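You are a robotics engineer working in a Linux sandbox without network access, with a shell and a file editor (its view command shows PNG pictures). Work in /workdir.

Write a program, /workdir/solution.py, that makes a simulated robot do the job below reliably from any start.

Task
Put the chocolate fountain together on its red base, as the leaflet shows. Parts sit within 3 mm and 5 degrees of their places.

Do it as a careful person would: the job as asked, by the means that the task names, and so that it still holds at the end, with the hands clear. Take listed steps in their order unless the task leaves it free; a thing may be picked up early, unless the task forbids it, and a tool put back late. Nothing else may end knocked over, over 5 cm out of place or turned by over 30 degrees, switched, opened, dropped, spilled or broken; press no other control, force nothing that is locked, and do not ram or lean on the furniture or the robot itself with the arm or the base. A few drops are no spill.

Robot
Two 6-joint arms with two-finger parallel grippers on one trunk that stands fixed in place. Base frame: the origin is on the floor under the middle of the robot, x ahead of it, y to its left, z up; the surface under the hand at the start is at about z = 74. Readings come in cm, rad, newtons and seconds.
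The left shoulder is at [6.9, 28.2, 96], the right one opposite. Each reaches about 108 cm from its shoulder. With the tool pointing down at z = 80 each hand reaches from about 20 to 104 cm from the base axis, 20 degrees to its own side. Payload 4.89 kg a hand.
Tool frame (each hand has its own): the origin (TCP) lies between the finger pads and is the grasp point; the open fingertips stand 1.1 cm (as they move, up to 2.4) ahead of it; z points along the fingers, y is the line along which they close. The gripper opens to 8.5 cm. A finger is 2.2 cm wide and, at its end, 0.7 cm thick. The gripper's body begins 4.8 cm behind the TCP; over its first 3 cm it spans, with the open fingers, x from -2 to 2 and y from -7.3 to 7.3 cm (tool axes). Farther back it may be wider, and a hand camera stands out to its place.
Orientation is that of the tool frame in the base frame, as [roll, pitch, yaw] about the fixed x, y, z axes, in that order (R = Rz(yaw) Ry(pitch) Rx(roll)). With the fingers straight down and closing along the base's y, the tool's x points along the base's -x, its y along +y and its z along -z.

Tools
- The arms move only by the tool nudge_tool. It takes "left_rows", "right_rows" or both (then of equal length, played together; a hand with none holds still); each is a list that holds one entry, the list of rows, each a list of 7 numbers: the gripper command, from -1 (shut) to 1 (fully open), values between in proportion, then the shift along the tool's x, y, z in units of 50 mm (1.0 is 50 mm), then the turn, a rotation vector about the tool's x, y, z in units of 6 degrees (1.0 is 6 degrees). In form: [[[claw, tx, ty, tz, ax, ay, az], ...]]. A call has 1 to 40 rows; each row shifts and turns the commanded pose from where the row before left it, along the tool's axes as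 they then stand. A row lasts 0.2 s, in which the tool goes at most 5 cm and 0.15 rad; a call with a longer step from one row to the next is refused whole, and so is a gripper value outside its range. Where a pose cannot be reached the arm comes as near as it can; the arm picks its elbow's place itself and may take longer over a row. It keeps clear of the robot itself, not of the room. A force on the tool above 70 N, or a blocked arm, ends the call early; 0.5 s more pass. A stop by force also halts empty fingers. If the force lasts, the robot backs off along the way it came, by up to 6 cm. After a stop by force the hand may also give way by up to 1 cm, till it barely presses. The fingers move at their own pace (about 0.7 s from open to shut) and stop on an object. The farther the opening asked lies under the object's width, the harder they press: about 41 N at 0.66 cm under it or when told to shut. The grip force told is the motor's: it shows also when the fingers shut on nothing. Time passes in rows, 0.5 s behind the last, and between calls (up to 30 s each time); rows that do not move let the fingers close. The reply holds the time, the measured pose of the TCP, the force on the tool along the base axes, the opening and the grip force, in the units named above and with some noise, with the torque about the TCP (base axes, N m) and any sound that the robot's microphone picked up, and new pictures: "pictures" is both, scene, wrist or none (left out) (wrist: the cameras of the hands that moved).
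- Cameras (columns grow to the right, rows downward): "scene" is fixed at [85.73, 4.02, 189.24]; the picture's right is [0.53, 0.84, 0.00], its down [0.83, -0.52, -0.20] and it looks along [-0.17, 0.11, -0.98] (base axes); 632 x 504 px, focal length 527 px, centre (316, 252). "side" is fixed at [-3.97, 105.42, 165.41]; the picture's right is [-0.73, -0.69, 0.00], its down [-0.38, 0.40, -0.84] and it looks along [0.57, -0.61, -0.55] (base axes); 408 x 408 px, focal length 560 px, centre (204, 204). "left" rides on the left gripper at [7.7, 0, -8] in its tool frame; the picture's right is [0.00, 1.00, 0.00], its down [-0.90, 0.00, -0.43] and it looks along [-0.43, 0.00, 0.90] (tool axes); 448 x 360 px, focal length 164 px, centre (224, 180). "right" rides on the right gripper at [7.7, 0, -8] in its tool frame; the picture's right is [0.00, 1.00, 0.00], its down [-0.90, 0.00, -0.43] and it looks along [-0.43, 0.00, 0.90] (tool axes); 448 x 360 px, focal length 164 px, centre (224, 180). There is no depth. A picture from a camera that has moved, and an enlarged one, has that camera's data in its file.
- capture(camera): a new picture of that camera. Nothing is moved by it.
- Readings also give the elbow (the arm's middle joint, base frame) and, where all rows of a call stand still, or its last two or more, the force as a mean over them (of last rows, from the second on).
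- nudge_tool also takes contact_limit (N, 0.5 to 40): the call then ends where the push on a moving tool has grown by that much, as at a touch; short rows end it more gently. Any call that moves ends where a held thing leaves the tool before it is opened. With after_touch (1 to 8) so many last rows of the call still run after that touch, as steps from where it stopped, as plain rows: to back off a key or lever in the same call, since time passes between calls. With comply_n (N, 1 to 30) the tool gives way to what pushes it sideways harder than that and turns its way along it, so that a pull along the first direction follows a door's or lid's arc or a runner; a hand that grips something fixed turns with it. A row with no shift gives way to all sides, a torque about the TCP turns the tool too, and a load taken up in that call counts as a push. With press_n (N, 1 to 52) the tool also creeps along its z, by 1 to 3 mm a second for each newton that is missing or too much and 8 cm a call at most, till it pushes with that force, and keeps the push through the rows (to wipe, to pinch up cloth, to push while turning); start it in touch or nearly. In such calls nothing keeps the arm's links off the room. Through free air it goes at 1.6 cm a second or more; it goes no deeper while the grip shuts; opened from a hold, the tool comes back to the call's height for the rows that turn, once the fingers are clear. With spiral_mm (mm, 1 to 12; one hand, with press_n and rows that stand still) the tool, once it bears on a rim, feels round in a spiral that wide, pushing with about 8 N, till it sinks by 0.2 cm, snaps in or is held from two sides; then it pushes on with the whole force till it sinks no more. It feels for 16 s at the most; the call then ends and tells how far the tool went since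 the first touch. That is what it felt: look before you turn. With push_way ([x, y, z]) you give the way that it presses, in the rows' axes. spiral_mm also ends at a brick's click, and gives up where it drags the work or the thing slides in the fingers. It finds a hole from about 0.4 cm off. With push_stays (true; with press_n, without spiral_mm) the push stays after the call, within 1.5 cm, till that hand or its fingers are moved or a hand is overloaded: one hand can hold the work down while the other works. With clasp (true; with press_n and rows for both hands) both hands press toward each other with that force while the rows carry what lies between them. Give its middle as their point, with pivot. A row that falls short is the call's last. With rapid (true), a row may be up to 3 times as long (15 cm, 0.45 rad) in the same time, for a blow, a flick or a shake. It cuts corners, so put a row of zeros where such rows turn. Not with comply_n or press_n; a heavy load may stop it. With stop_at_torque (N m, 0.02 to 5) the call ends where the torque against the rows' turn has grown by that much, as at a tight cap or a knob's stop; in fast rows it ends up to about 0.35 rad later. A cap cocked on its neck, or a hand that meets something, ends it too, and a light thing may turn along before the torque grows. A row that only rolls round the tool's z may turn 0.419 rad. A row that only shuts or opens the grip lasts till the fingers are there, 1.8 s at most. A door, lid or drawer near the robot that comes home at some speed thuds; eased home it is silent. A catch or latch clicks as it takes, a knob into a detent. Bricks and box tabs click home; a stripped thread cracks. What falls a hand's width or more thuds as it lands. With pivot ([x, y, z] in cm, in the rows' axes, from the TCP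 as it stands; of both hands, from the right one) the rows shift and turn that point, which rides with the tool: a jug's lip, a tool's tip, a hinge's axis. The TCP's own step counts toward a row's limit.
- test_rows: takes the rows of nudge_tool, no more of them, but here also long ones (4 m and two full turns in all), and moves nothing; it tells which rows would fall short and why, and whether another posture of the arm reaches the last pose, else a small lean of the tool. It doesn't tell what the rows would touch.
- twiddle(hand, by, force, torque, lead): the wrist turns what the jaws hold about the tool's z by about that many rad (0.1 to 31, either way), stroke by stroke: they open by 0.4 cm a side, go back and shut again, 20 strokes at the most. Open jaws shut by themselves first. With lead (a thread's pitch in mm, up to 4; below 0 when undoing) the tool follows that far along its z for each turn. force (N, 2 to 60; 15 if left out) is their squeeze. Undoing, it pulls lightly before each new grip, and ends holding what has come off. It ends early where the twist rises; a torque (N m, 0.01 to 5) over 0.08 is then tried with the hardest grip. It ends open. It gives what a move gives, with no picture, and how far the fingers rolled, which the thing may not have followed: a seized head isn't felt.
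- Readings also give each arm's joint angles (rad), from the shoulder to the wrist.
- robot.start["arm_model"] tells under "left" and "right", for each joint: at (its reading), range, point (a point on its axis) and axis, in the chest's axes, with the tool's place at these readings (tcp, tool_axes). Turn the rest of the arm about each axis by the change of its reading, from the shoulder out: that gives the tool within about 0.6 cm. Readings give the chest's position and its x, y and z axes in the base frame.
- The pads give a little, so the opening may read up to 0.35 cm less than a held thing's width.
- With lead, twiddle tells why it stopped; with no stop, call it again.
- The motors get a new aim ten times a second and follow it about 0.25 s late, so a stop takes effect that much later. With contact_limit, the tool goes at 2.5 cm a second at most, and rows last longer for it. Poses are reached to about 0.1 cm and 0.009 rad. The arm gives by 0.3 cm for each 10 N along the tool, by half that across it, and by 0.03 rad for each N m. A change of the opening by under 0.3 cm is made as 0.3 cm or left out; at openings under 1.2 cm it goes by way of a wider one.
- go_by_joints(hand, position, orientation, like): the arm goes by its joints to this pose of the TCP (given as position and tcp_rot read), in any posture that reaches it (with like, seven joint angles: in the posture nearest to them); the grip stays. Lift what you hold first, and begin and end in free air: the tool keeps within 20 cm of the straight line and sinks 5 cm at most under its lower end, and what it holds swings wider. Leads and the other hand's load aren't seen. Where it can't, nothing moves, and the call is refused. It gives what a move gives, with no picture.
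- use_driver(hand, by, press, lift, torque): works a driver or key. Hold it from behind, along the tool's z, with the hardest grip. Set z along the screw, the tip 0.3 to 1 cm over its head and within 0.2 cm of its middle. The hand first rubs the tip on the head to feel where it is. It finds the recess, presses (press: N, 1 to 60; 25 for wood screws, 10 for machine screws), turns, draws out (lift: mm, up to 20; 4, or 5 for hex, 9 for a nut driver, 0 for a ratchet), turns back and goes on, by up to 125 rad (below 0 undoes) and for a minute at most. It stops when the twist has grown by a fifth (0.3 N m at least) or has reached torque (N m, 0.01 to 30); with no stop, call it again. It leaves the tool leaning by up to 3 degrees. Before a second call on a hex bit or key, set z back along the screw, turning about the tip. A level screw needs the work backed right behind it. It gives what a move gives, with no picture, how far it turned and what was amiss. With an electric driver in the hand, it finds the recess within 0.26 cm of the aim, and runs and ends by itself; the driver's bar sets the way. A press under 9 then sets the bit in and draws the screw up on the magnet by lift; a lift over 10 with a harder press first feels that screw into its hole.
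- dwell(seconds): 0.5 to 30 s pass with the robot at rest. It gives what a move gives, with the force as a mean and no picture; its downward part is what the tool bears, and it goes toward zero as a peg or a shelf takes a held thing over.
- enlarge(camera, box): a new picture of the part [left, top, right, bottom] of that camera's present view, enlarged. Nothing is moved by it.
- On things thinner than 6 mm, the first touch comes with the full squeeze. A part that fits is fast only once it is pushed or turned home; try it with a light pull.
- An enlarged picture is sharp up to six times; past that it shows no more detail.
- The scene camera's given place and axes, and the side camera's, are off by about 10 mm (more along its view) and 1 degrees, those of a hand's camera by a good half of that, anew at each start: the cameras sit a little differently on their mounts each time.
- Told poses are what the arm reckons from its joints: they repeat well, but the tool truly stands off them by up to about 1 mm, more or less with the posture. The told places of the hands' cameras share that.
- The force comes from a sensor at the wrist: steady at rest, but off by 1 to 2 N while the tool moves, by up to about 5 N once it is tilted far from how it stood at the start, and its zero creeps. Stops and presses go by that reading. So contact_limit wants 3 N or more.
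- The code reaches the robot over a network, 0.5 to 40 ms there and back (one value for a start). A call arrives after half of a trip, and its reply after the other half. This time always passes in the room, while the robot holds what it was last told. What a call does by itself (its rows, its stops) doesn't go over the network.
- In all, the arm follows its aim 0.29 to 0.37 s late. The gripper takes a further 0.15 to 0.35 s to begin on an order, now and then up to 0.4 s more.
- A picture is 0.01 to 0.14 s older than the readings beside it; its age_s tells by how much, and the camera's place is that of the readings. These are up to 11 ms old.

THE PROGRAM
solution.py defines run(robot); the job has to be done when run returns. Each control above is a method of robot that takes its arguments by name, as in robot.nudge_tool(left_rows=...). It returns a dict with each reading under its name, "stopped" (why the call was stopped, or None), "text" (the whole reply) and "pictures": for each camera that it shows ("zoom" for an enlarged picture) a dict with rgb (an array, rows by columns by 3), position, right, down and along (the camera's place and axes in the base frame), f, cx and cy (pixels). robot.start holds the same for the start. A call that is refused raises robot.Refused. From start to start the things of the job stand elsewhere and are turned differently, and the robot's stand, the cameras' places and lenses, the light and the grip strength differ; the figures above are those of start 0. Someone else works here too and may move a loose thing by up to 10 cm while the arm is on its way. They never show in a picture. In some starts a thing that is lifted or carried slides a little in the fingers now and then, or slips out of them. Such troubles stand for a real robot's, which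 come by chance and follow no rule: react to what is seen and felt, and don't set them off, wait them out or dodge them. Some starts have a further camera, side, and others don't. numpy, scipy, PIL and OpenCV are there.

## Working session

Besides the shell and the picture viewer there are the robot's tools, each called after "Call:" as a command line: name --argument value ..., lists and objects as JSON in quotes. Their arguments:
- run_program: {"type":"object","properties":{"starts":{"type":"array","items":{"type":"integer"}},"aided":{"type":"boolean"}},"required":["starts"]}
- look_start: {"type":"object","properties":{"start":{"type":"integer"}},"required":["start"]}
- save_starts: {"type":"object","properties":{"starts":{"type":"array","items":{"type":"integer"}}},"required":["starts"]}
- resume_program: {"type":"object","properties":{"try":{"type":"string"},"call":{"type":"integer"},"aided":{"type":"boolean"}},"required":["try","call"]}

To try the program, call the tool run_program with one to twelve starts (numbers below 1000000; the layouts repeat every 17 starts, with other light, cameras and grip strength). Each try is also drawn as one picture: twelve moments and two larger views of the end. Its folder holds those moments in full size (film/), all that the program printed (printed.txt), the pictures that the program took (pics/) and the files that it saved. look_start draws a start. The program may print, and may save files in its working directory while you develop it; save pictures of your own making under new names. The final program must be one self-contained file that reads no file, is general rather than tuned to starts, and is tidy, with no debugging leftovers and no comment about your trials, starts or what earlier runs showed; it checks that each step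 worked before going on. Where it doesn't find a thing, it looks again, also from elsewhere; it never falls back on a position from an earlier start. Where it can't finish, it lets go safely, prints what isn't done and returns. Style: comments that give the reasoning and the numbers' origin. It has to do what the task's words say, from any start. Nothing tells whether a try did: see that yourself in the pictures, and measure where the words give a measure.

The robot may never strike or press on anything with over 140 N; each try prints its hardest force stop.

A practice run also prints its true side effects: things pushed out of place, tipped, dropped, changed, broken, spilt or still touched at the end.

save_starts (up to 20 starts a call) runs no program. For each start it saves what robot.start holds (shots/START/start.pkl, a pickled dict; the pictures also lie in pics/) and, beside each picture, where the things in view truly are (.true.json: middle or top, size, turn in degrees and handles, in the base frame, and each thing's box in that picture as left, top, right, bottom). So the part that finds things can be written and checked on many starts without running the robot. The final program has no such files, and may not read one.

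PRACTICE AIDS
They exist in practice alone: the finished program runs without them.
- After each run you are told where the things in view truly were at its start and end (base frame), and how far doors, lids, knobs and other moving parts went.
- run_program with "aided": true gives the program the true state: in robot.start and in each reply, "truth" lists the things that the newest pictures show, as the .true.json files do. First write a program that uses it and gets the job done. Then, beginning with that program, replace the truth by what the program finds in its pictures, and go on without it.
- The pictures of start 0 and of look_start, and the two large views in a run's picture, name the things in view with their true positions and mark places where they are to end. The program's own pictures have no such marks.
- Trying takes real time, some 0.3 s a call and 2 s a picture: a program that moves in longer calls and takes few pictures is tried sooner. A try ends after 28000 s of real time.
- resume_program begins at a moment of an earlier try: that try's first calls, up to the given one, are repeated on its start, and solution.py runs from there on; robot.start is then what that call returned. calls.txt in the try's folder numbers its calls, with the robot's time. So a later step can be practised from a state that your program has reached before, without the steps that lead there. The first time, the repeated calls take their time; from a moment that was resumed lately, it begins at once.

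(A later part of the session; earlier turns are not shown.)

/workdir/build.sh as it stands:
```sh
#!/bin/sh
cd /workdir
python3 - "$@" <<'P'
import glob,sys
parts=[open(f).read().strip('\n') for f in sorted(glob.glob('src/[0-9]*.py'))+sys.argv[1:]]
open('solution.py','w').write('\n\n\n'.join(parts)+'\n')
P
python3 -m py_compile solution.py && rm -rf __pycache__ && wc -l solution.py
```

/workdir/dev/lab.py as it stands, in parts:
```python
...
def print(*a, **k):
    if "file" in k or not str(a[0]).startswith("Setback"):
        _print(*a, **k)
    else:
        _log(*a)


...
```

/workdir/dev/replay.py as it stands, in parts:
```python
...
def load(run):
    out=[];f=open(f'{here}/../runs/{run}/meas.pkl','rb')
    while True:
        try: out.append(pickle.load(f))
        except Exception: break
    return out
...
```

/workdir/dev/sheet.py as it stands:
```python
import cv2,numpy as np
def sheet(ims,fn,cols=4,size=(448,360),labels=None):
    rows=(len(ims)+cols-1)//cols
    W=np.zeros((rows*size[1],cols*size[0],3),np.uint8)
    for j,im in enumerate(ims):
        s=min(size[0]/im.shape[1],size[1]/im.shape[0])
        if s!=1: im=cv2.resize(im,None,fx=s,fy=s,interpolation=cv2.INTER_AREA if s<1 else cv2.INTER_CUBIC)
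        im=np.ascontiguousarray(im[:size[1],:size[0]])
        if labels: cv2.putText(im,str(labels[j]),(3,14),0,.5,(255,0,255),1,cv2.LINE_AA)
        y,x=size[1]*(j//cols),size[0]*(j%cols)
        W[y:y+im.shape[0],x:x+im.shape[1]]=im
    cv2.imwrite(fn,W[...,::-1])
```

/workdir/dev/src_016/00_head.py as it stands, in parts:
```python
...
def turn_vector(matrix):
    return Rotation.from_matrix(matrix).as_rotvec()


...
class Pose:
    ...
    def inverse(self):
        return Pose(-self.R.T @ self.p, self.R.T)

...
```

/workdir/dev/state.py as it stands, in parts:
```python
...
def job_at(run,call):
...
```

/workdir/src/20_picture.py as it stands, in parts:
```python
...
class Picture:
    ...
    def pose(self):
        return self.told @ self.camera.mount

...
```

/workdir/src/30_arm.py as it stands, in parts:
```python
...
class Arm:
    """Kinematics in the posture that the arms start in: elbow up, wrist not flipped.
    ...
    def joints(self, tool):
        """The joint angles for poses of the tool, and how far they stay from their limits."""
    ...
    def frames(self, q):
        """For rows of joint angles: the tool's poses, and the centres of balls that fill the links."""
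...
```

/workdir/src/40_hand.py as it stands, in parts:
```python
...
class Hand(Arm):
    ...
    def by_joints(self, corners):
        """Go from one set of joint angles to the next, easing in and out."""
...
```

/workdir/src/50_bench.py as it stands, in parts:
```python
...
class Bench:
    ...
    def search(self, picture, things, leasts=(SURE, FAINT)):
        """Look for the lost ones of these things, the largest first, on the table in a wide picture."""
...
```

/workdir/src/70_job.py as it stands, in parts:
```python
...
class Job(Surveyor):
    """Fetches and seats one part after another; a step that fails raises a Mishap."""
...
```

Call:
run_program --starts '[141,142,143,144,145,146]' --aided true

```text
start 141: the program ran to its end; ended at 843 s after 482 calls; force stops 0; side effects: fountain large was dropped, not set down; fountain column was dropped, not set down; picture: runs/017_start141/film.png
truly, at the start (base frame, cm): fountain base middle [66.5, 10.0, 80.5], turned -90.0 degrees; fountain basin middle [64.0, -9.7, 76.6], turned 80.0 degrees; spiral auger middle [59.0, -25.0, 83.4], turned -90.0 degrees; fountain column middle [95.9, -26.1, 76.2], turned -95.0 degrees; large fountain tier middle [72.0, 30.0, 77.2], turned -90.0 degrees; medium fountain tier middle [63.5, 48.0, 77.0], turned 83.0 degrees; small fountain tier middle [50.2, 21.8, 76.6], turned -147.0 degrees; fountain crown middle [77.6, 53.7, 76.3], turned 104.0 degrees; fountain leaflet middle [93.0, 39.0, 87.3], turned -90.0 degrees
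truly, at the end (base frame, cm): fountain base middle [66.5, 10.0, 80.5], turned -90.0 degrees; fountain basin middle [66.6, 10.0, 83.6], turned 113.0 degrees; spiral auger middle [66.5, 10.0, 91.6], turned -150.0 degrees; fountain column middle [66.6, 10.0, 91.2], turned 5.0 degrees; large fountain tier middle [47.3, 1.7, 76.2], turned -82.0 degrees; medium fountain tier middle [63.5, 48.0, 77.0], turned 83.0 degrees; small fountain tier middle [50.2, 21.8, 76.6], turned -147.0 degrees; fountain crown middle [77.6, 53.7, 76.3], turned 104.0 degrees; blue fountain board middle [66.5, 10.0, 75.8], turned -90.0 degrees
GAVE UP large tier
ile "solution.py", line 2234, in _lab_assemble
    self.withdraw()
    ~~~~~~~~~~~~~^^
  File "solution.py", line 1968, in withdraw
    self.park()
    ~~~~~~~~~^^
  File "solution.py", line 2072, in traced
    r = f(self, *a, **k)
  File "solution.py", line 1529, in park
    self.go(hand, hand.rest)
    ~~~~~~~^^^^^^^^^^^^^^^^^
  File "solution.py", line 1434, in go
    hand.by_joints(way)
    ~~~~~~~~~~~~~~^^^^^
  File "solution.py", line 984, in by_joints
    raise Mishap(f"the {self.name} arm stopped on its way: {stopped}")
<run_path>.Mishap: the left arm stopped on its way: it fell short

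start 142: the program ran to its end; ended at 965 s after 563 calls; force stops 0; side effects: none; picture: runs/017_start142/film.png
truly, at the start (base frame, cm): fountain base middle [68.3, 0.5, 80.5], turned -179.0 degrees; fountain basin middle [63.5, -21.5, 76.6], turned -90.0 degrees; spiral auger middle [54.0, -35.0, 83.4], turned -90.0 degrees; fountain column middle [61.7, -37.4, 83.8], turned -139.0 degrees; large fountain tier middle [67.0, 20.0, 77.2], turned -90.0 degrees; medium fountain tier middle [55.5, 33.5, 77.0], turned -90.0 degrees; small fountain tier middle [47.4, 21.8, 76.8], turned 105.0 degrees; fountain crown middle [66.4, 41.0, 76.7], turned -62.0 degrees; blue fountain board middle [61.5, 0.0, 75.8], turned -90.0 degrees; fountain leaflet middle [87.8, 30.2, 87.3], turned -90.0 degrees
truly, at the end (base frame, cm): fountain base middle [68.3, 0.5, 80.5], turned -179.0 degrees; fountain basin middle [68.3, 0.5, 83.6], turned -150.0 degrees; spiral auger middle [68.3, 0.5, 91.6], turned -138.0 degrees; fountain column middle [68.4, 0.5, 91.2], turned -112.0 degrees; large fountain tier middle [68.4, 0.4, 88.2], turned -106.0 degrees; medium fountain tier middle [68.4, 0.4, 92.6], turned 154.0 degrees; small fountain tier middle [68.3, 0.5, 96.7], turned 170.0 degrees; fountain crown middle [68.4, 0.5, 100.6], turned 149.0 degrees
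The fountain is put together.

start 143: the program ran to its end; ended at 1687 s after 1003 calls; force stops 0; side effects: fountain medium on the floor; fountain large was dropped, not set down; fountain medium was dropped, not set down; picture: runs/017_start143/film.png
truly, at the start (base frame, cm): fountain base middle [78.0, 3.9, 80.5], turned -15.0 degrees; fountain basin middle [75.0, -16.1, 76.6], turned -92.0 degrees; spiral auger middle [65.0, -29.2, 83.4], turned -92.0 degrees; fountain column middle [74.1, -32.3, 83.8], turned -155.0 degrees; large fountain tier middle [77.9, 22.5, 77.2], turned -94.0 degrees; medium fountain tier middle [71.4, 44.2, 77.0], turned -26.0 degrees; small fountain tier middle [56.4, 28.9, 76.4], turned 165.0 degrees; fountain crown middle [84.7, 43.5, 76.7], turned -75.0 degrees; blue fountain board middle [73.7, 5.5, 75.8], turned -92.0 degrees
truly, at the end (base frame, cm): fountain base middle [78.0, 3.9, 80.5], turned -15.0 degrees; fountain basin middle [78.0, 3.9, 83.6], turned -82.0 degrees; spiral auger middle [78.0, 3.9, 91.6], turned -24.0 degrees; fountain column middle [78.0, 3.9, 91.2], turned -116.0 degrees; large fountain tier middle [78.0, 3.8, 88.2], turned -87.0 degrees; medium fountain tier middle [-62.1, 92.8, 2.0], turned -136.0 degrees; small fountain tier middle [78.0, 3.8, 96.7], turned 110.0 degrees; fountain crown middle [78.0, 3.9, 100.6], turned 57.0 degrees
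GAVE UP medium tier
The fountain is put together.

start 144: the program ran to its end; ended at 1370 s after 785 calls; force stops 0; side effects: fountain column was dropped, not set down; fountain medium was dropped, not set down; picture: runs/017_start144/film.png
truly, at the start (base frame, cm): fountain base middle [65.4, -2.8, 80.5], turned 180.0 degrees; fountain basin middle [72.3, -24.4, 76.6], turned 119.0 degrees; spiral auger middle [54.0, -35.0, 83.4], turned -90.0 degrees; fountain column middle [56.7, -41.8, 83.8], turned -25.0 degrees; large fountain tier middle [67.0, 20.0, 77.2], turned -90.0 degrees; medium fountain tier middle [55.5, 33.5, 77.0], turned -90.0 degrees; small fountain tier middle [42.6, -12.4, 76.4], turned -54.0 degrees; fountain crown middle [69.3, 44.0, 76.2], turned 87.0 degrees; blue fountain board middle [61.5, 0.0, 75.8], turned -90.0 degrees; fountain leaflet middle [89.4, 26.3, 87.3], turned -90.0 degrees
truly, at the end (base frame, cm): fountain base middle [65.4, -2.8, 80.5], turned 180.0 degrees; fountain basin middle [65.5, -2.8, 83.6], turned 150.0 degrees; spiral auger middle [65.4, -2.8, 91.6], turned -53.0 degrees; fountain column middle [65.5, -2.8, 91.2], turned 30.0 degrees; large fountain tier middle [65.5, -2.7, 88.2], turned -46.0 degrees; medium fountain tier middle [65.5, -2.7, 92.6], turned -41.0 degrees; small fountain tier middle [65.5, -2.8, 96.7], turned -175.0 degrees; fountain crown middle [65.6, -2.8, 100.6], turned -137.0 degrees
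The fountain is put together.

start 145: the program ran to its end; ended at 1007 s after 603 calls; force stops 0; side effects: none; picture: runs/017_start145/film.png
truly, at the start (base frame, cm): fountain base middle [74.6, 14.8, 80.5], turned -5.0 degrees; fountain basin middle [71.8, -4.1, 76.6], turned 92.0 degrees; spiral auger middle [68.2, -18.5, 83.4], turned -90.0 degrees; fountain column middle [89.0, 7.2, 83.8], turned 81.0 degrees; large fountain tier middle [76.7, 35.0, 77.2], turned 116.0 degrees; medium fountain tier middle [73.9, 53.1, 77.0], turned -133.0 degrees; small fountain tier middle [58.7, 33.1, 76.5], turned 159.0 degrees; fountain crown middle [86.4, 56.4, 76.7], turned -75.0 degrees
truly, at the end (base frame, cm): fountain base middle [74.6, 14.8, 80.5], turned -5.0 degrees; fountain basin middle [74.6, 14.7, 83.6], turned 120.0 degrees; spiral auger middle [74.5, 14.8, 91.6], turned -69.0 degrees; fountain column middle [74.6, 14.7, 91.2], turned 81.0 degrees; large fountain tier middle [76.6, 25.1, 80.6], turned -167.0 degrees; medium fountain tier middle [74.6, 14.7, 92.6], turned -67.0 degrees; small fountain tier middle [74.6, 14.7, 96.7], turned -129.0 degrees; fountain crown middle [74.6, 14.7, 100.6], turned 118.0 degrees
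GAVE UP large tier
The fountain is put together.

start 146: the program ran to its end; ended at 1059 s after 603 calls; force stops 0; side effects: none; picture: runs/017_start146/film.png
truly, at the start (base frame, cm): fountain base middle [68.6, 9.8, 80.5], turned -81.0 degrees; fountain basin middle [64.9, -11.6, 76.6], turned 7.0 degrees; spiral auger middle [59.0, -25.0, 83.4], turned -90.0 degrees; fountain column middle [80.3, -21.8, 83.8], turned -93.0 degrees; large fountain tier middle [72.4, 28.3, 77.2], turned 80.0 degrees; medium fountain tier middle [60.5, 43.5, 77.0], turned -90.0 degrees; small fountain tier middle [48.7, 28.5, 76.4], turned -142.0 degrees; fountain crown middle [74.5, 45.0, 76.7], turned -90.0 degrees; blue fountain board middle [66.5, 10.0, 75.8], turned -90.0 degrees; fountain leaflet middle [92.8, 40.9, 87.3], turned -90.0 degrees
truly, at the end (base frame, cm): fountain base middle [68.6, 9.8, 80.5], turned -81.0 degrees; fountain basin middle [68.6, 9.8, 83.6], turned 83.0 degrees; spiral auger middle [68.6, 9.8, 91.6], turned 55.0 degrees; fountain column middle [68.7, 9.7, 91.2], turned 53.0 degrees; large fountain tier middle [68.7, 9.7, 88.2], turned 11.0 degrees; medium fountain tier middle [68.7, 9.6, 92.6], turned -85.0 degrees; small fountain tier middle [68.7, 9.6, 96.7], turned -79.0 degrees; fountain crown middle [68.7, 9.7, 100.6], turned -10.0 degrees
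The fountain is put together.
```

```bash
cd /workdir; python3 dev/story.py 017; grep -h "LAB blind" runs/017*/log.txt | cut -c1-80
```

```text
== 017_start141
 [l40/3.2]
 DROP c120 basin transit LOOK [l40/3.2] <stopped in row 5 (left hand): the force on> [r0/1.4]
 DROP c200 auger stack [r-70/2.1] <stopped in row 5 (right hand): the force o> [r-100/4.2 via -0.1] [r99/4.1 via -0.1] <stopped in row 20 (right hand): the force > [r-50/4.2]
 DROP c288 column stack LOOK !c355 column is not to be seen.! LOOK [l0/3.0] <stopped in row 6 (left hand): the force on> [l50/5.2]
 DROP c432 large tier stack [l-139/0.6 via 0.7] [l-150/0.7 via 0.7] !c468 left arm stopped on its way: it ! !c470 no can take large tier to its se! !c472 no can take large tier to its se! !c474 no can take large tier to its se! !c476 no can take large tier to its se! => gave up large tier <stopped in row 9 (left hand): the force on>
== 017_start142
 [r40/3.2] !c91 right does not see basin.! [r40/3.2] <stopped in row 4 (right hand): the force o> [r0/1.4]
 DROP c151 auger stack [l-60/2.1] <stopped in row 5 (left hand): the force on> [r0/3.0] <stopped in row 5 (right hand): the force o> [l50/5.2]
 DROP c250 large tier stack [l50/5.2] <stopped in row 5 (left hand): the force on> [l50/4.6]
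 DROP c319 medium tier flip [l-143/0.6 via 0.5] [l161/0.5 via 0.5] <stopped in row 19 (left hand): the force o> [l40/4.6] <stopped in row 6 (left hand): the force on> [l40/4.0] <stopped in row 5 (left hand): the held thi> !c431 small tier slipped out of finger! [l40/4.0] <stopped in row 5 (left hand): the force on> [l40/5.4]
 DROP c489 crown flip [l120/5.4 via 0.3] [l-138/5.2 via 0.3] <stopped in row 20 (left hand): the force o> [l50/5.4] <stopped in row 6 (left hand): the force on>
== 017_start143
 [r40/3.2]
 DROP c98 basin transit [r40/3.2] <stopped in row 5 (right hand): the force o> [r20/1.4]
 DROP c164 auger transit [r-10/1.4] <stopped in row 6 (right hand): the force o> [r-20/3.0] <stopped in row 13 (right hand): the held t> !c229 column slipped out of fingers.! [r-20/3.0] <stopped in row 6 (right hand): the force o> [l50/5.2]
 DROP c293 large tier flip [l-139/0.6 via 0.7] [l141/0.5 via 0.7] <stopped in row 34 (left hand): the held th> !c330 large tier slipped out of finger! [l-139/0.6 via 0.7] [l172/0.4 via 0.7] [l50/5.2] <stopped in row 5 (left hand): the force on> [l50/4.6]
 DROP c429 medium tier stack LOOK !c515 medium tier is not to be seen.! LOOK !c600 medium tier is not to be seen.! LOOK !c675 medium tier is not to be seen.! LOOK !c759 medium tier is not to be seen.! LOOK !c846 medium tier is not to be seen.! => gave up medium tier [l40/4.0]
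 DROP c860 small tier stack [l-147/0.6 via 0.5] [l-154/0.7 via 0.5] <stopped in row 20 (left hand): the force o> <stopped in row 3 (left hand): the force on> [l80/4.0] <stopped in row 4 (left hand): the force on> [l50/5.4]
 DROP c954 crown stack [l-90/5.4] <stopped in row 6 (left hand): the force on>
== 017_start144
 [r40/3.2] <stopped in row 5 (right hand): the force o> [r0/1.4]
 DROP c131 auger stack LOOK [r0/1.4] <stopped in row 7 (right hand): the force o> [r0/3.0]
 DROP c210 column stack LOOK !c278 column is not to be seen.! LOOK [r0/3.0] <stopped in row 6 (right hand): the force o> [l50/5.2]
 DROP c374 large tier flip [r-139/0.6 via 0.7] [r139/0.7 via 0.7] <stopped in row 20 (right hand): the force > [r50/5.2] <stopped in row 6 (right hand): the force o> [l50/4.6]
 DROP c494 medium tier stack [r-143/0.6 via 0.7] [r-138/0.6 via 0.7] <stopped in row 20 (right hand): the force > [r50/4.6] <stopped in row 6 (right hand): the force o> [r40/4.0]
 DROP c610 small tier stack LOOK [r-147/0.6 via 0.5] [r-144/0.7 via 0.5] <stopped in row 20 (right hand): the force > [r40/4.0] <stopped in row 6 (right hand): the force o> [l40/5.4]
 DROP c730 crown flip [l50/5.4] <stopped in row 7 (left hand): the force on>
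== 017_start145
 [l40/3.2]
 DROP c117 basin stack [l40/3.2] <stopped in row 6 (left hand): the force on> [l10/1.4]
 DROP c181 auger stack LOOK [l0/1.4] <stopped in row 6 (left hand): the force on> [l-10/3.0] <stopped in row 6 (left hand): the force on> [l50/5.2]
 DROP c278 large tier stack !c297 no can take large tier to its se! LOOK !c333 no can take large tier to its se! !c342 no can take large tier to its se! LOOK [r50/5.2] !c372 right does not see large tier.! !c389 no can take large tier to its se! => gave up large tier [l50/4.6]
 DROP c404 medium tier flip [l-143/0.6 via 0.5] [l-168/0.6 via 0.5] <stopped in row 22 (left hand): the force o> [l50/4.6] <stopped in row 6 (left hand): the force on> [l50/4.0]
 DROP c500 small tier stack [l40/4.0] <stopped in row 5 (left hand): the force on> [l40/5.4]
 DROP c556 crown flip [l50/5.4] <stopped in row 6 (left hand): the force on>
== 017_start146
 [r40/3.2] <stopped in row 5 (right hand): the force o> [r0/1.4]
 DROP c124 auger transit [l-60/2.1] <stopped in row 4 (left hand): the force on> [r-20/3.0]
 DROP c190 column stack [r-70/4.2] <stopped in row 6 (right hand): the force o> [l50/5.2]
 DROP c257 large tier flip [l-139/0.6 via 0.7] [l-142/0.5 via 0.7] <stopped in row 22 (left hand): the force o> [l50/5.2] <stopped in row 4 (left hand): the force on> [l50/4.6]
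 DROP c369 medium tier stack [l50/4.6] <stopped in row 6 (left hand): the force on> [l50/4.0]
 DROP c430 small tier flip [l-147/0.6 via 0.5] [l164/0.6 via 0.5] <stopped in row 20 (left hand): the force o> [l40/4.0] !c495 left does not see small tier.! [l40/4.0] <stopped in row 6 (left hand): the force on> [l40/5.4]
 DROP c552 crown stack [l80/5.4] <stopped in row 6 (left hand): the force on>
[   8.0 c12] LAB blind basin [63.91 -6.96 76.55]
[   7.7 c15] LAB blind large tier [65.79 19.93 77.25]
[   7.8 c14] LAB blind large tier [80.91 25.13 77.25]
[   8.0 c15] LAB blind large tier [67.09 20.73 77.25]
[   7.5 c12] LAB blind basin [71.18 -3.49 76.55]
[   7.5 c12] LAB blind base [74.09 15.3  80.5 ]
[   7.5 c12] LAB blind large tier [76.32 35.55 77.25]
[   7.9 c13] LAB blind base [67.09 10.13 80.5 ]
[   7.9 c13] LAB blind large tier [70.72 28.83 77.25]
```

View /workdir/runs/017_start141/film.png

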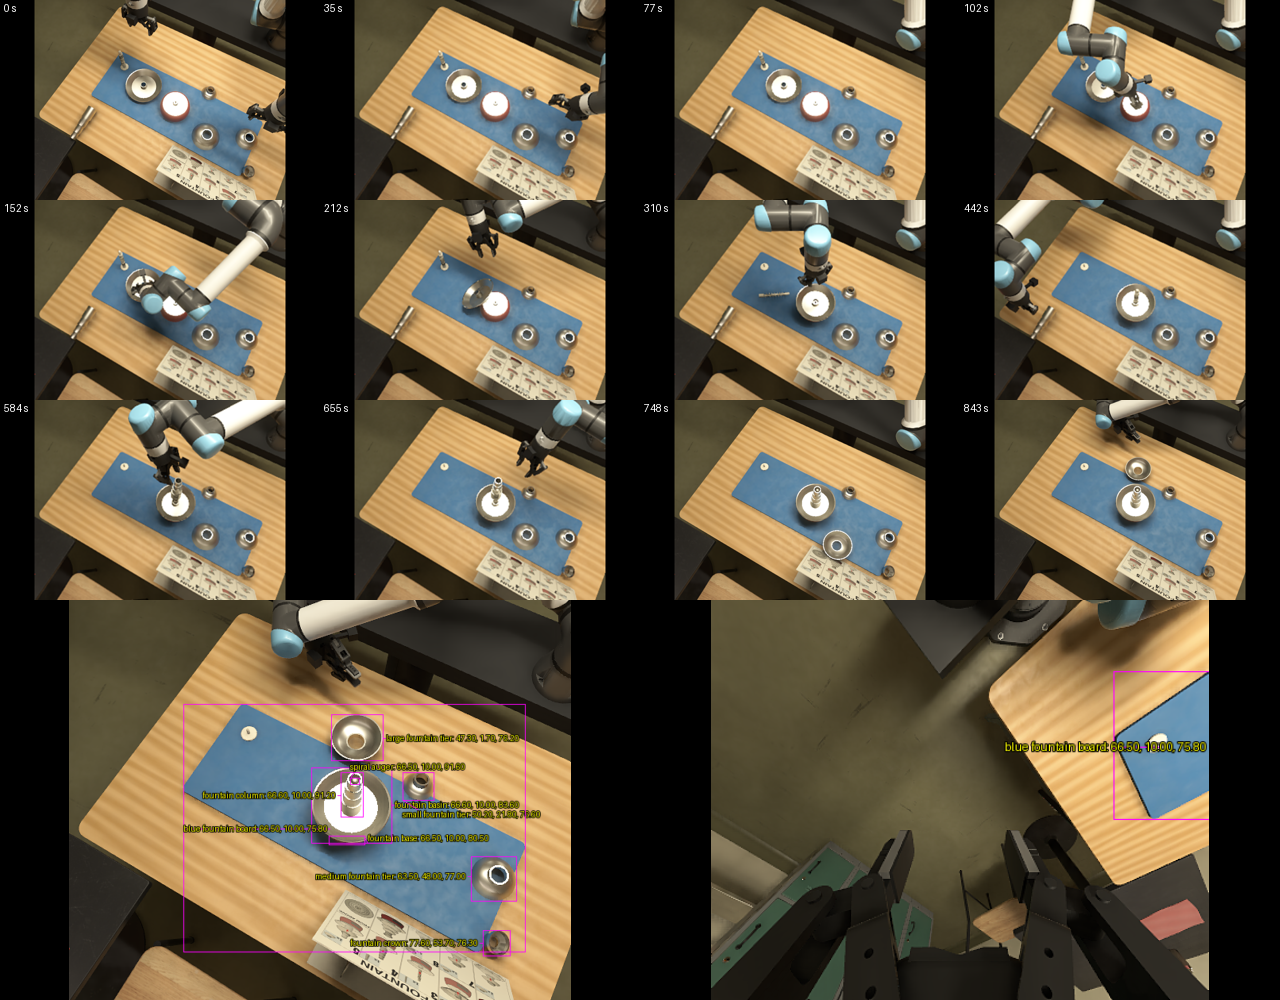

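```bash
cd /workdir; awk '/ c45[5-9]\]| c46[0-9]\]| c47[01]\]| c48[0-9]\]/' runs/017_start141/log.txt | cut -c1-230 | grep -v "^  File\|^    " | head -60; tail -30 runs/017_start141/calls.txt | cut -c1-200
```

```text
[ 788.4 c455]   m231 scene medium tier s=0.98 n=232 sp=0.6 mid=[63.46 48.07 77.25] d=[ 0.07 -0.04  0.2 ] ax=[ -0.02  -0.29 100.  ] ERR [-0.04  0.07  0.25] tilt 0
[ 791.4 c456]    left 7 rows  at [78.49 38.96 88.84] off [ 0.35 -0.09  0.13]mm rot [-2.59  0.   -3.59] F [ 0.2 -0.2  1.7] open 7.20  
[ 792.9 c457]    left 1 rows  at [78.48 38.96 88.85] off [ 0.25 -0.09  0.23]mm rot [-2.59  0.   -3.59] F [ 0.2 -0.2  1.6] open 2.65  
[ 792.9 c458]   m232 left large tier s=0.89 n=284 sp=0.6 mid=[78.45 28.31 77.18] d=[-0.01 -0.02 -0.07] ax=[  -0.25   -0.08 -100.  ] ERR [-0.05  0.11 -0.02] tilt 180
[ 792.9 c459]   m233 left large tier s=0.89 n=291 sp=0.5 mid=[78.45 28.31 77.18] d=[-0.  0.  0.] ax=[  -0.23   -0.05 -100.  ] ERR [-0.05  0.11 -0.02] tilt 180
[ 792.9 c460]   m234 left large tier s=0.57 n=146 sp=0.5 mid=[78.43 28.34 74.58] d=[-0.01  0.03 -2.6 ] ax=[ -0.63   0.64 100.  ] ERR [-0.07  0.14 -2.62] tilt 180
[ 797.2 c461]    left 5 rows  at [78.47 36.96 83.68] off [ 0.25 -0.47  0.62]mm rot [-2.59  0.   -3.59] F [-0.1  0.1  1.4] open 2.65  
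[ 797.2 c462]   m235 left large tier s=0.88 n=290 sp=0.25 mid=[78.43 28.31 77.2 ] d=[-0.01 -0.    0.01] ax=[  -0.23   -0.08 -100.  ] ERR [-0.07  0.11 -0.  ] tilt 180
[ 799.5 c463]    left 3 rows  at [78.41 36.74 82.9 ] off [-0.23  0.17  0.19]mm rot [-2.59  0.   -3.59] F [0.3 0.2 1.5] open 2.65  
[ 801.8 c464]    left 8 rows {'contact_limit': 8.0} at [78.46 35.78 80.38] off [0.27 0.13 0.24]mm rot [-2.59  0.   -3.59] F [ 0.2 -0.2  1.7] open 2.65  
[ 803.1 c465]    left 1 rows  at [78.46 35.78 80.38] off [0.27 0.13 0.24]mm rot [-2.59  0.   -3.59] F [ 0.1 -0.2  1.7] open 0.65  
[ 805.4 c466]    left 8 rows  at [78.45 35.79 85.33] off [ 0.17  0.23 -0.26]mm rot [-0.59  0.   -3.59] F [0.3 0.5 0. ] open 0.65  miss [-118.23 -182.54   68.96]
[ 805.4 c467]   m236 left large tier s=0.75 n=266 sp=0.25 mid=[78.36 28.41 82.24] d=[-0.06  0.08  0.1 ] ax=[  2.09  -2.78 -99.94] ERR [-0.04  0.11 -0.06] tilt 178
[ 805.4 c467] PLAN large tier 
[ 805.4 c467]   plan: left -150 0.65 (array([41.78,  3.11, 78.88]), array([0.36, 0.62, 0.7 ])) cpu 1.1
[ 805.4 c467] PUT_DOWN left  
[ 816.6 c468]    left 41 rows  at [ 39.76   0.16 103.48] off [ 7.75 21.73  0.35]mm rot [-10.26  40.68 105.46] F [-0.3  0.3  0.5] open 0.65 it fell short miss [ 239.52   28.42 -119.38]
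[ 816.6 c468] MISHAP in put_down the left arm stopped on its way: it fell short
[ 816.6 c468] Setback: the left arm stopped on its way: it fell short.
[ 816.6 c468] RECOVER
[ 817.5 c469]    left 13 rows {'contact_limit': 12.0} at [ 39.77   0.16 103.47] off [  0.1   0.  -50.1]mm rot [ 2.79 -8.79  1.91] F [-0.3 -0.2  0.4] open 0.65 it fell short miss [ 239.31   28.29 -119.74]
[ 817.5 c470]   m237 left large tier s=0.82 n=256 sp=0.25 mid=[ 42.49   6.96 100.28] d=[-0.07 -0.04 -0.1 ] ax=[30.94 66.33 68.14] ERR [-0.11 -0.14 -0.02] tilt 47
[ 817.5 c470] PLAN large tier 
[ 817.5 c470] MISHAP in plan no hand can take the large tier to its seat
[ 817.5 c470] Setback: no hand can take the large tier to its seat.
[ 817.5 c470] RECOVER
[ 819.5 c471]    left 13 rows {'contact_limit': 12.0} at [ 39.77   0.16 103.47] off [  0.   0. -50.]mm rot [0. 0. 0.] F [-0.2 -0.3  0.4] open 0.65 it fell short miss [ 239.99   28.68 -118.73]
[ 840.1 c480]    left 5 rows  at [39.36 -1.09 84.08] off [ 0.38  0.41 -0.01]mm rot [-11.83   2.83   0.16] F [ 0.3 -0.1  0.1] open 2.60  
[ 841.6 c481]    left 6 rows  at [37.59 -5.32 88.51] off [ 2.55  5.06 -3.68]mm rot [-11.83   2.84  -1.84] F [-0.2 -0.4  1. ] open 2.60  
[ 841.6 c481] PARK
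[ 843.1 c482]    left 27 rows  at [37.59 -5.32 88.93] off [  75.9 -673.2 -230.7]mm rot [1668.16  262.22 -848.93] F [-0.2 -0.2  0.4] open 2.60 it fell short 
[ 843.1 c482] MISHAP in park the left arm stopped on its way: it fell short
[ 843.1 c482] Traceback (most recent call last):
[ 843.1 c482] END
453 761.6 s enlarge
454 788.4 s nudge_tool
455 788.5 s enlarge
456 791.4 s nudge_tool
457 792.9 s nudge_tool
458 793.0 s enlarge
459 794.0 s enlarge
460 794.7 s enlarge
461 797.2 s nudge_tool
462 797.3 s enlarge
463 799.5 s nudge_tool
464 801.8 s nudge_tool
465 803.1 s nudge_tool
466 805.4 s nudge_tool
467 805.5 s enlarge
468 816.6 s nudge_tool
469 817.5 s nudge_tool
470 817.6 s enlarge
471 819.5 s nudge_tool
472 819.6 s enlarge
473 822.0 s nudge_tool
474 822.0 s enlarge
475 824.4 s nudge_tool
476 824.4 s enlarge
477 834.6 s nudge_tool
478 836.9 s nudge_tool
479 838.4 s nudge_tool
480 840.1 s nudge_tool
481 841.6 s nudge_tool
482 843.1 s nudge_tool
```

```bash
cd /workdir/dev; cat resume.py; python3 - <<'P'
from state import *
np.set_printoptions(precision=2,suppress=True,linewidth=200)
for c in (468,476):
    j=job_at('017_start141',c);h=j.hands[0]
    print(h.q,h.joints(h.pose));print(h.pose.p,h.pose.R);print(h.frames(h.q)[1][0][[0,8,12,15]])
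print(h.limits,h.shoulder)
P
```

```text
# python3 dev/resume.py RUN CALL [extra dev files] : builds a solution.py that goes on from the state saved at that call
import sys,pickle,base64,zlib,subprocess
run,call=sys.argv[1],int(sys.argv[2]);f=open(f'/workdir/runs/{run}/states.pkl','rb');S=[]
while True:
    try:S.append(pickle.load(f))
    except EOFError:break
print([(s['call'],s['at'][0]) for s in S])
s=[s for s in S if s['call']==call][0];start=pickle.load(open(f'/workdir/runs/{run}/start.pkl','rb'))
blob=base64.b64encode(zlib.compress(pickle.dumps((s,start)))).decode()
open('/workdir/dev/_resume.py','w').write(f'''
import base64, zlib
_saved, _start = _pickle.loads(zlib.decompress(base64.b64decode("{blob}")))
for _p in _start["pictures"].values():
    _p["rgb"] = np.zeros(_p["rgb"], np.uint8)
_init0 = Job.__init__


def _resumed(self, robot):
    robot.start = _start
    _init0(self, robot)
    P = lambda p: p and Pose(*p)
    s = _saved
    _state.update(job=self, calls=s["call"], t=s["t"])
    self.board, self.setbacks, self.looks = P(s["board"]), s["setbacks"], s["looks"]
    for n, t in self.things.items():
        t.pose, t.seated, t.fell = P(s["things"][n][0]), *s["things"][n][1:]
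    for c in [self.scene] + [h.camera for h in self.hands]:
        c.mount = P(s["mounts"][c.name])
    for h, d in zip(self.hands, s["hands"]):
        h.pose, h.aim, h.held, h.load = P(d["pose"]), P(d["aim"]), P(d["held"]), self.things.get(d["load"])
        h.__dict__.update(d["plain"])
    if s["at"] == "recover":
        self.recover()


Job.__init__ = _resumed
''')
subprocess.run(['/workdir/build.sh','dev/debug.py',*sys.argv[3:],'dev/_resume.py'])
[1.01 0.82 1.09 0.25 2.53 1.62] (array([1.01, 0.82, 1.09, 0.25, 2.53, 1.62]), array(0.28))
[ 39.76   0.16 103.48] [[-0.92 -0.    0.39]
 [ 0.39 -0.05  0.92]
 [ 0.02  1.    0.05]]
[[ 22.42  15.74 125.1 ]
 [ 42.06 -15.68 112.31]
 [ 30.7  -22.79 112.31]
 [ 30.27 -22.09 102.35]]Traceback (most recent call last):
  File "<stdin>", line 4, in <module>
  File "/workdir/dev/state.py", line 10, in job_at
    s=[s for s in states(run) if s['call']>=call][0]
      ~~~~~~~~~~~~~~~~~~~~~~~~~~~~~~~~~~~~~~~~~~~^^^
IndexError: list index out of range
```

```bash
cd /workdir; cat > solution.py <<'P'
def run(robot):
    s = robot.start
    print(s["text"][-1500:])
    for row in ([0,1,0],[0,-1,0],[1,0,0],[-1,0,0],[0,0,1],[0,0,-1]):
        r = robot.test_rows(left_rows=[[[-1,*row,0,0,0]]*2])
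        print(row, r["text"][:300])
P
```

```text
(no output)
```

Call:
resume_program --try "017_start141" --call 468

```text
start 141: the program ran to its end; ended at 817 s after 6 calls; force stops 0; side effects: fountain large is still touched; fountain large was dropped, not set down; fountain column was dropped, not set down; picture: runs/018_start141/film.png
truly, at the start (base frame, cm): fountain base middle [66.5, 10.0, 80.5], turned -90.0 degrees; fountain basin middle [64.0, -9.7, 76.6], turned 80.0 degrees; spiral auger middle [59.0, -25.0, 83.4], turned -90.0 degrees; fountain column middle [95.9, -26.1, 76.2], turned -95.0 degrees; large fountain tier middle [72.0, 30.0, 77.2], turned -90.0 degrees; medium fountain tier middle [63.5, 48.0, 77.0], turned 83.0 degrees; small fountain tier middle [50.2, 21.8, 76.6], turned -147.0 degrees; fountain crown middle [77.6, 53.7, 76.3], turned 104.0 degrees; fountain leaflet middle [93.0, 39.0, 87.3], turned -90.0 degrees
truly, at the end (base frame, cm): fountain base middle [66.5, 10.0, 80.5], turned -90.0 degrees; fountain basin middle [66.6, 10.0, 83.6], turned 113.0 degrees; spiral auger middle [66.5, 10.0, 91.6], turned -150.0 degrees; fountain column middle [66.6, 10.0, 91.2], turned 5.0 degrees; large fountain tier middle [42.6, 7.0, 100.3], turned -42.0 degrees; medium fountain tier middle [63.5, 48.0, 77.0], turned 83.0 degrees; small fountain tier middle [50.2, 21.8, 76.6], turned -147.0 degrees; fountain crown middle [77.6, 53.7, 76.3], turned 104.0 degrees; blue fountain board middle [66.5, 10.0, 75.8], turned -90.0 degrees
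t: 816.6
left_position: [39.76, 0.18, 103.5]
left_tcp_rot: [1.524, -0.019, 2.74]
left_wrist_force: [-0.3, 0.3, 0.5]
left_ft_torque: [-0.31, 0.14, -0.09]
left_opening: 0.65
left_gripper_force: 43.9
left_joint angles: [1.012, 0.817, 0.0, 1.086, 0.25, 2.531, 1.62]
left_elbow: [21.79, 15.41, 125.09]
left hand out of reach, approached as far as the arm can: row 38 (row 38: the arm would meet the robot's body; short by 1.4 cm and 0.07 rad)
right_position: [29.86, -61.8, 112.27]
right_tcp_rot: [-3.138, -0.005, 2.44]
right_wrist_force: [-0.4, -0.3, 1.5]
right_ft_torque: [0.05, -0.08, -0.01]
right_opening: 6.19
right_gripper_force: 0.1
right_joint angles: [-1.134, -0.515, 0.0, 1.995, 1.477, 1.576, -0.433]
right_elbow: [-2.2, -22.69, 133.01]
left joints allow a turn about the tool's z of: [0.0, -1.396]
chest position: [-0.01, 0.01, 96.01]
chest axes: [[1.0, 0.0, 0.0], [0.0, 1.0, 0.0], [0.0, 0.0, 1.0]]
[0, 1, 0] left hand would fall short: row 1, 2 (row 1: the arm would meet the robot's body; short by 5.0 cm and 0.0 rad; no clear posture reaches the last pose from here; it does with the tool turned by [-0.244, 0.105, 0.0] rad about the base axes)
[0, -1, 0] every row is in reach
[1, 0, 0] every row is in reach
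[-1, 0, 0] left hand would fall short: row 1, 2 (row 1: the arm would meet the robot's body; short by 5.0 cm and 0.0 rad; no clear posture reaches the last pose from here; it does with the tool turned by [-0.244, 0.105, 0.0] rad about the base axes)
[0, 0, 1] every row is in reach
[0, 0, -1] left hand would fall short: row 1, 2 (row 1: the arm would meet the robot's body; short by 4.0 cm and 0.0 rad; no clear posture reaches the last pose from here; it does with the tool turned by [-0.489, 0.209, 0.0] rad about the base axes)
```

```bash
cd /workdir; cat > dev/probe_body.py <<'P'
def run(robot):
    import pickle, re
    job = Job(robot)
    out = []
    for hand in job.hands:
        hand.by_joints([hand.q, hand.joints(hand.rest)[0]])
    pickle.dump({k: np.asarray(v["rgb"]) for k, v in robot.start["pictures"].items()}, open("p.pkl", "wb"))
    for hand in job.hands:
        for lift in np.arange(-0.7, 1.4, 0.2):
            for elbow in (0.9, 1.5, 2.1):
                if lift + elbow > 2.6 or lift + elbow < 0.7:
                    continue
                a = np.array([-0.5, lift, elbow, lift + elbow - 0.4, 1.57, 0.0])
                b = a + [2.3, 0, 0, 0, 0, 0]
                q = np.vstack([np.linspace(hand.q, a, 7)[1:], np.linspace(a, b, 35)[1:]])
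                tools = hand.frames(q)[0]
                aims = [hand.aim] + [tools[k] for k in range(len(q))]
                steps = [x.inverse() @ y for x, y in zip(aims, aims[1:])]
                rows = [[1.0, *(s.p / 5).tolist(), *(turn_vector(s.R) / np.radians(6)).tolist()] for s in steps]
                try:
                    t = robot.test_rows(**{f"{hand.name}_rows": [rows]})["text"]
                except robot.Refused as e:
                    t = "REFUSED " + str(e)
                out.append((hand.name, q, t))
    pickle.dump(out, open("body.pkl", "wb"))
P
./build.sh dev/probe_body.py
```

```text
2006 solution.py
```

Call:
run_program --starts '[141]' --aided true

```text
start 141: the program ran to its end; ended at 10 s after 50 calls; force stops 0; side effects: none; picture: runs/019_start141/film.png
truly, at the start (base frame, cm): fountain base middle [66.5, 10.0, 80.5], turned -90.0 degrees; fountain basin middle [64.0, -9.7, 76.6], turned 80.0 degrees; spiral auger middle [59.0, -25.0, 83.4], turned -90.0 degrees; fountain column middle [95.9, -26.1, 76.2], turned -95.0 degrees; large fountain tier middle [72.0, 30.0, 77.2], turned -90.0 degrees; medium fountain tier middle [63.5, 48.0, 77.0], turned 83.0 degrees; small fountain tier middle [50.2, 21.8, 76.6], turned -147.0 degrees; fountain crown middle [77.6, 53.7, 76.3], turned 104.0 degrees; fountain leaflet middle [93.0, 39.0, 87.3], turned -90.0 degrees
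truly, at the end (base frame, cm): fountain base middle [66.5, 10.0, 80.5], turned -90.0 degrees; fountain basin middle [64.0, -9.7, 76.6], turned 80.0 degrees; spiral auger middle [59.0, -25.0, 83.4], turned -90.0 degrees; fountain column middle [95.9, -26.1, 76.2], turned -95.0 degrees; large fountain tier middle [72.0, 30.0, 77.2], turned -90.0 degrees; medium fountain tier middle [63.5, 48.0, 77.0], turned 83.0 degrees; small fountain tier middle [50.2, 21.8, 76.6], turned -147.0 degrees; fountain crown middle [77.6, 53.7, 76.3], turned 104.0 degrees
```

```bash
cd /workdir/dev; python3 - <<'P'
from lib import *
import re
np.set_printoptions(precision=2,suppress=True,linewidth=200)
D=pickle.load(open('../runs/019_start141/body.pkl','rb'));s=pickle.load(open('../shots/0/start.pkl','rb'))
print(D[0][2][:400])
for n,q,t in D:
    m=re.search(r'\(row (\d+): ([^;]*)',t)
    if not m: print(n,q[-1,1:3],t[:60]);continue
    k=int(m[1])-1;a=Arm(n,s);b=a.frames(q[k])[1][0]
    print(n[0],k,q[k,:3],m[2][14:40],'elbow cap',b[19].round(0),'low',b[-1].round(0),'wrist',b[15].round(0))
P
```

```text
every row is in reach
left [-0.7  1.5] every row is in reach
left [-0.7  2.1] every row is in reach
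left [-0.5  1.5] every row is in reach
left [-0.5  2.1] every row is in reach
l 31 [ 1.26 -0.3   1.5 ] meet the robot's body elbow cap [-13.  49. 137.] low [ -7.  40. 103.] wrist [  3.   6. 147.]
l 35 [ 1.53 -0.3   2.1 ] meet the robot's body elbow cap [-10.  54. 137.] low [ -7.  44. 103.] wrist [ -6.   7. 124.]
l 31 [ 1.26 -0.1   0.9 ] meet the robot's body elbow cap [-10.  41. 138.] low [ -7.  39. 103.] wrist [  3.   6. 162.]
l 33 [ 1.39 -0.1   1.5 ] meet the robot's body elbow cap [-10.  43. 138.] low [ -7.  40. 103.] wrist [  1.  -3. 141.]
l 34 [ 1.46 -0.1   2.1 ] meet the robot's body elbow cap [-10.  44. 138.] low [ -7.  41. 103.] wrist [ -3.   0. 118.]
l 32 [1.33 0.1  0.9 ] meet the robot's body elbow cap [ -8.  34. 138.] low [ -7.  38. 103.] wrist [  4.  -6. 156.]
l 28 [1.06 0.1  1.5 ] meet the other arm elbow cap [ -6.  30. 138.] low [ -5.  35. 103.] wrist [ 20. -10. 133.]
l 33 [1.39 0.1  2.1 ] meet the robot's body elbow cap [ -9.  35. 138.] low [ -7.  39. 103.] wrist [  1.  -5. 111.]
l 27 [0.99 0.3  0.9 ] meet the other arm elbow cap [ -0.  23. 137.] low [ -4.  33. 103.] wrist [ 27. -14. 147.]
l 28 [1.06 0.3  1.5 ] meet the other arm elbow cap [ -2.  23. 137.] low [ -5.  33. 103.] wrist [ 24. -17. 124.]
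l 33 [1.39 0.3  2.1 ] meet the robot's body elbow cap [ -8.  27. 137.] low [ -7.  37. 103.] wrist [  1.  -8. 104.]
l 29 [1.12 0.5  0.9 ] meet the other arm elbow cap [  0.  17. 133.] low [ -4.  33. 103.] wrist [ 23. -25. 136.]
l 30 [1.19 0.5  1.5 ] meet the other arm elbow cap [ -1.  17. 133.] low [ -5.  34. 103.] wrist [ 18. -24. 113.]
l 28 [1.06 0.7  0.9 ] meet the other arm elbow cap [  6.  10. 128.] low [ -3.  31. 102.] wrist [ 32. -31. 123.]
l 29 [1.12 0.7  1.5 ] meet the other arm elbow cap [  3.  10. 128.] low [ -4.  32. 102.] wrist [ 23. -25. 102.]
l 28 [1.06 0.9  0.9 ] meet the other arm elbow cap [  8.   5. 122.] low [ -3.  30. 101.] wrist [ 34. -35. 110.]
l 29 [1.12 0.9  1.5 ] meet the robot's body elbow cap [  6.   5. 122.] low [ -4.  31. 101.] wrist [ 24. -26.  90.]
l 29 [1.12 1.1  0.9 ] meet the other arm elbow cap [  8.   1. 115.] low [-3. 30. 99.] wrist [ 30. -38.  95.]
l 29 [1.12 1.1  1.5 ] meet the robot's body elbow cap [  8.   1. 115.] low [-3. 30. 99.] wrist [ 23. -24.  78.]
l 31 [1.26 1.3  0.9 ] meet the robot's body elbow cap [  3.  -2. 107.] low [-5. 31. 98.] wrist [ 18. -40.  80.]
right [-0.7  1.5] every row is in reach
right [-0.7  2.1] every row is in reach
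right [-0.5  1.5] every row is in reach
right [-0.5  2.1] every row is in reach
r 31 [ 1.26 -0.3   1.5 ] meet the robot's body elbow cap [-13. -49. 137.] low [ -7. -40. 103.] wrist [  3.  -6. 147.]
r 35 [ 1.53 -0.3   2.1 ] meet the robot's body elbow cap [-10. -54. 137.] low [ -7. -44. 103.] wrist [ -6.  -7. 124.]
r 30 [ 1.19 -0.1   0.9 ] meet the robot's body elbow cap [-10. -40. 138.] low [ -7. -38. 103.] wrist [  6.  -6. 162.]
r 32 [ 1.33 -0.1   1.5 ] meet the robot's body elbow cap [-11. -42. 138.] low [ -7. -39. 103.] wrist [  4.   4. 141.]
r 34 [ 1.46 -0.1   2.1 ] meet the robot's body elbow cap [-10. -44. 138.] low [ -7. -41. 103.] wrist [ -3.  -0. 118.]
r 32 [1.33 0.1  0.9 ] meet the robot's body elbow cap [ -8. -34. 138.] low [ -7. -38. 103.] wrist [  4.   6. 156.]
r 28 [1.06 0.1  1.5 ] meet the other arm elbow cap [ -6. -30. 138.] low [ -5. -35. 103.] wrist [ 20.  10. 133.]
r 33 [1.39 0.1  2.1 ] meet the robot's body elbow cap [ -9. -35. 138.] low [ -7. -39. 103.] wrist [  1.   5. 111.]
r 27 [0.99 0.3  0.9 ] meet the other arm elbow cap [ -0. -23. 137.] low [ -4. -33. 103.] wrist [ 27.  14. 147.]
r 28 [1.06 0.3  1.5 ] meet the other arm elbow cap [ -2. -23. 137.] low [ -5. -33. 103.] wrist [ 24.  17. 124.]
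r 26 [0.92 0.3  2.1 ] meet the robot's body elbow cap [  1. -22. 137.] low [ -3. -32. 103.] wrist [ 25.   5. 104.]
r 29 [1.12 0.5  0.9 ] meet the other arm elbow cap [  0. -17. 133.] low [ -4. -33. 103.] wrist [ 23.  25. 136.]
r 30 [1.19 0.5  1.5 ] meet the other arm elbow cap [ -1. -17. 133.] low [ -5. -34. 103.] wrist [ 18.  24. 113.]
r 28 [1.06 0.7  0.9 ] meet the other arm elbow cap [  6. -10. 128.] low [ -3. -31. 102.] wrist [ 32.  31. 123.]
r 29 [1.12 0.7  1.5 ] meet the other arm elbow cap [  3. -10. 128.] low [ -4. -32. 102.] wrist [ 23.  25. 102.]
r 28 [1.06 0.9  0.9 ] meet the other arm elbow cap [  8.  -5. 122.] low [ -3. -30. 101.] wrist [ 34.  35. 110.]
r 29 [1.12 0.9  1.5 ] meet the robot's body elbow cap [  6.  -5. 122.] low [ -4. -31. 101.] wrist [24. 26. 90.]
r 29 [1.12 1.1  0.9 ] meet the other arm elbow cap [  8.  -1. 115.] low [ -3. -30.  99.] wrist [30. 38. 95.]
r 29 [1.12 1.1  1.5 ] meet the robot's body elbow cap [  8.  -1. 115.] low [ -3. -30.  99.] wrist [23. 24. 78.]
r 31 [1.26 1.3  0.9 ] meet the robot's body elbow cap [  3.   2. 107.] low [ -5. -31.  98.] wrist [18. 40. 80.]
```

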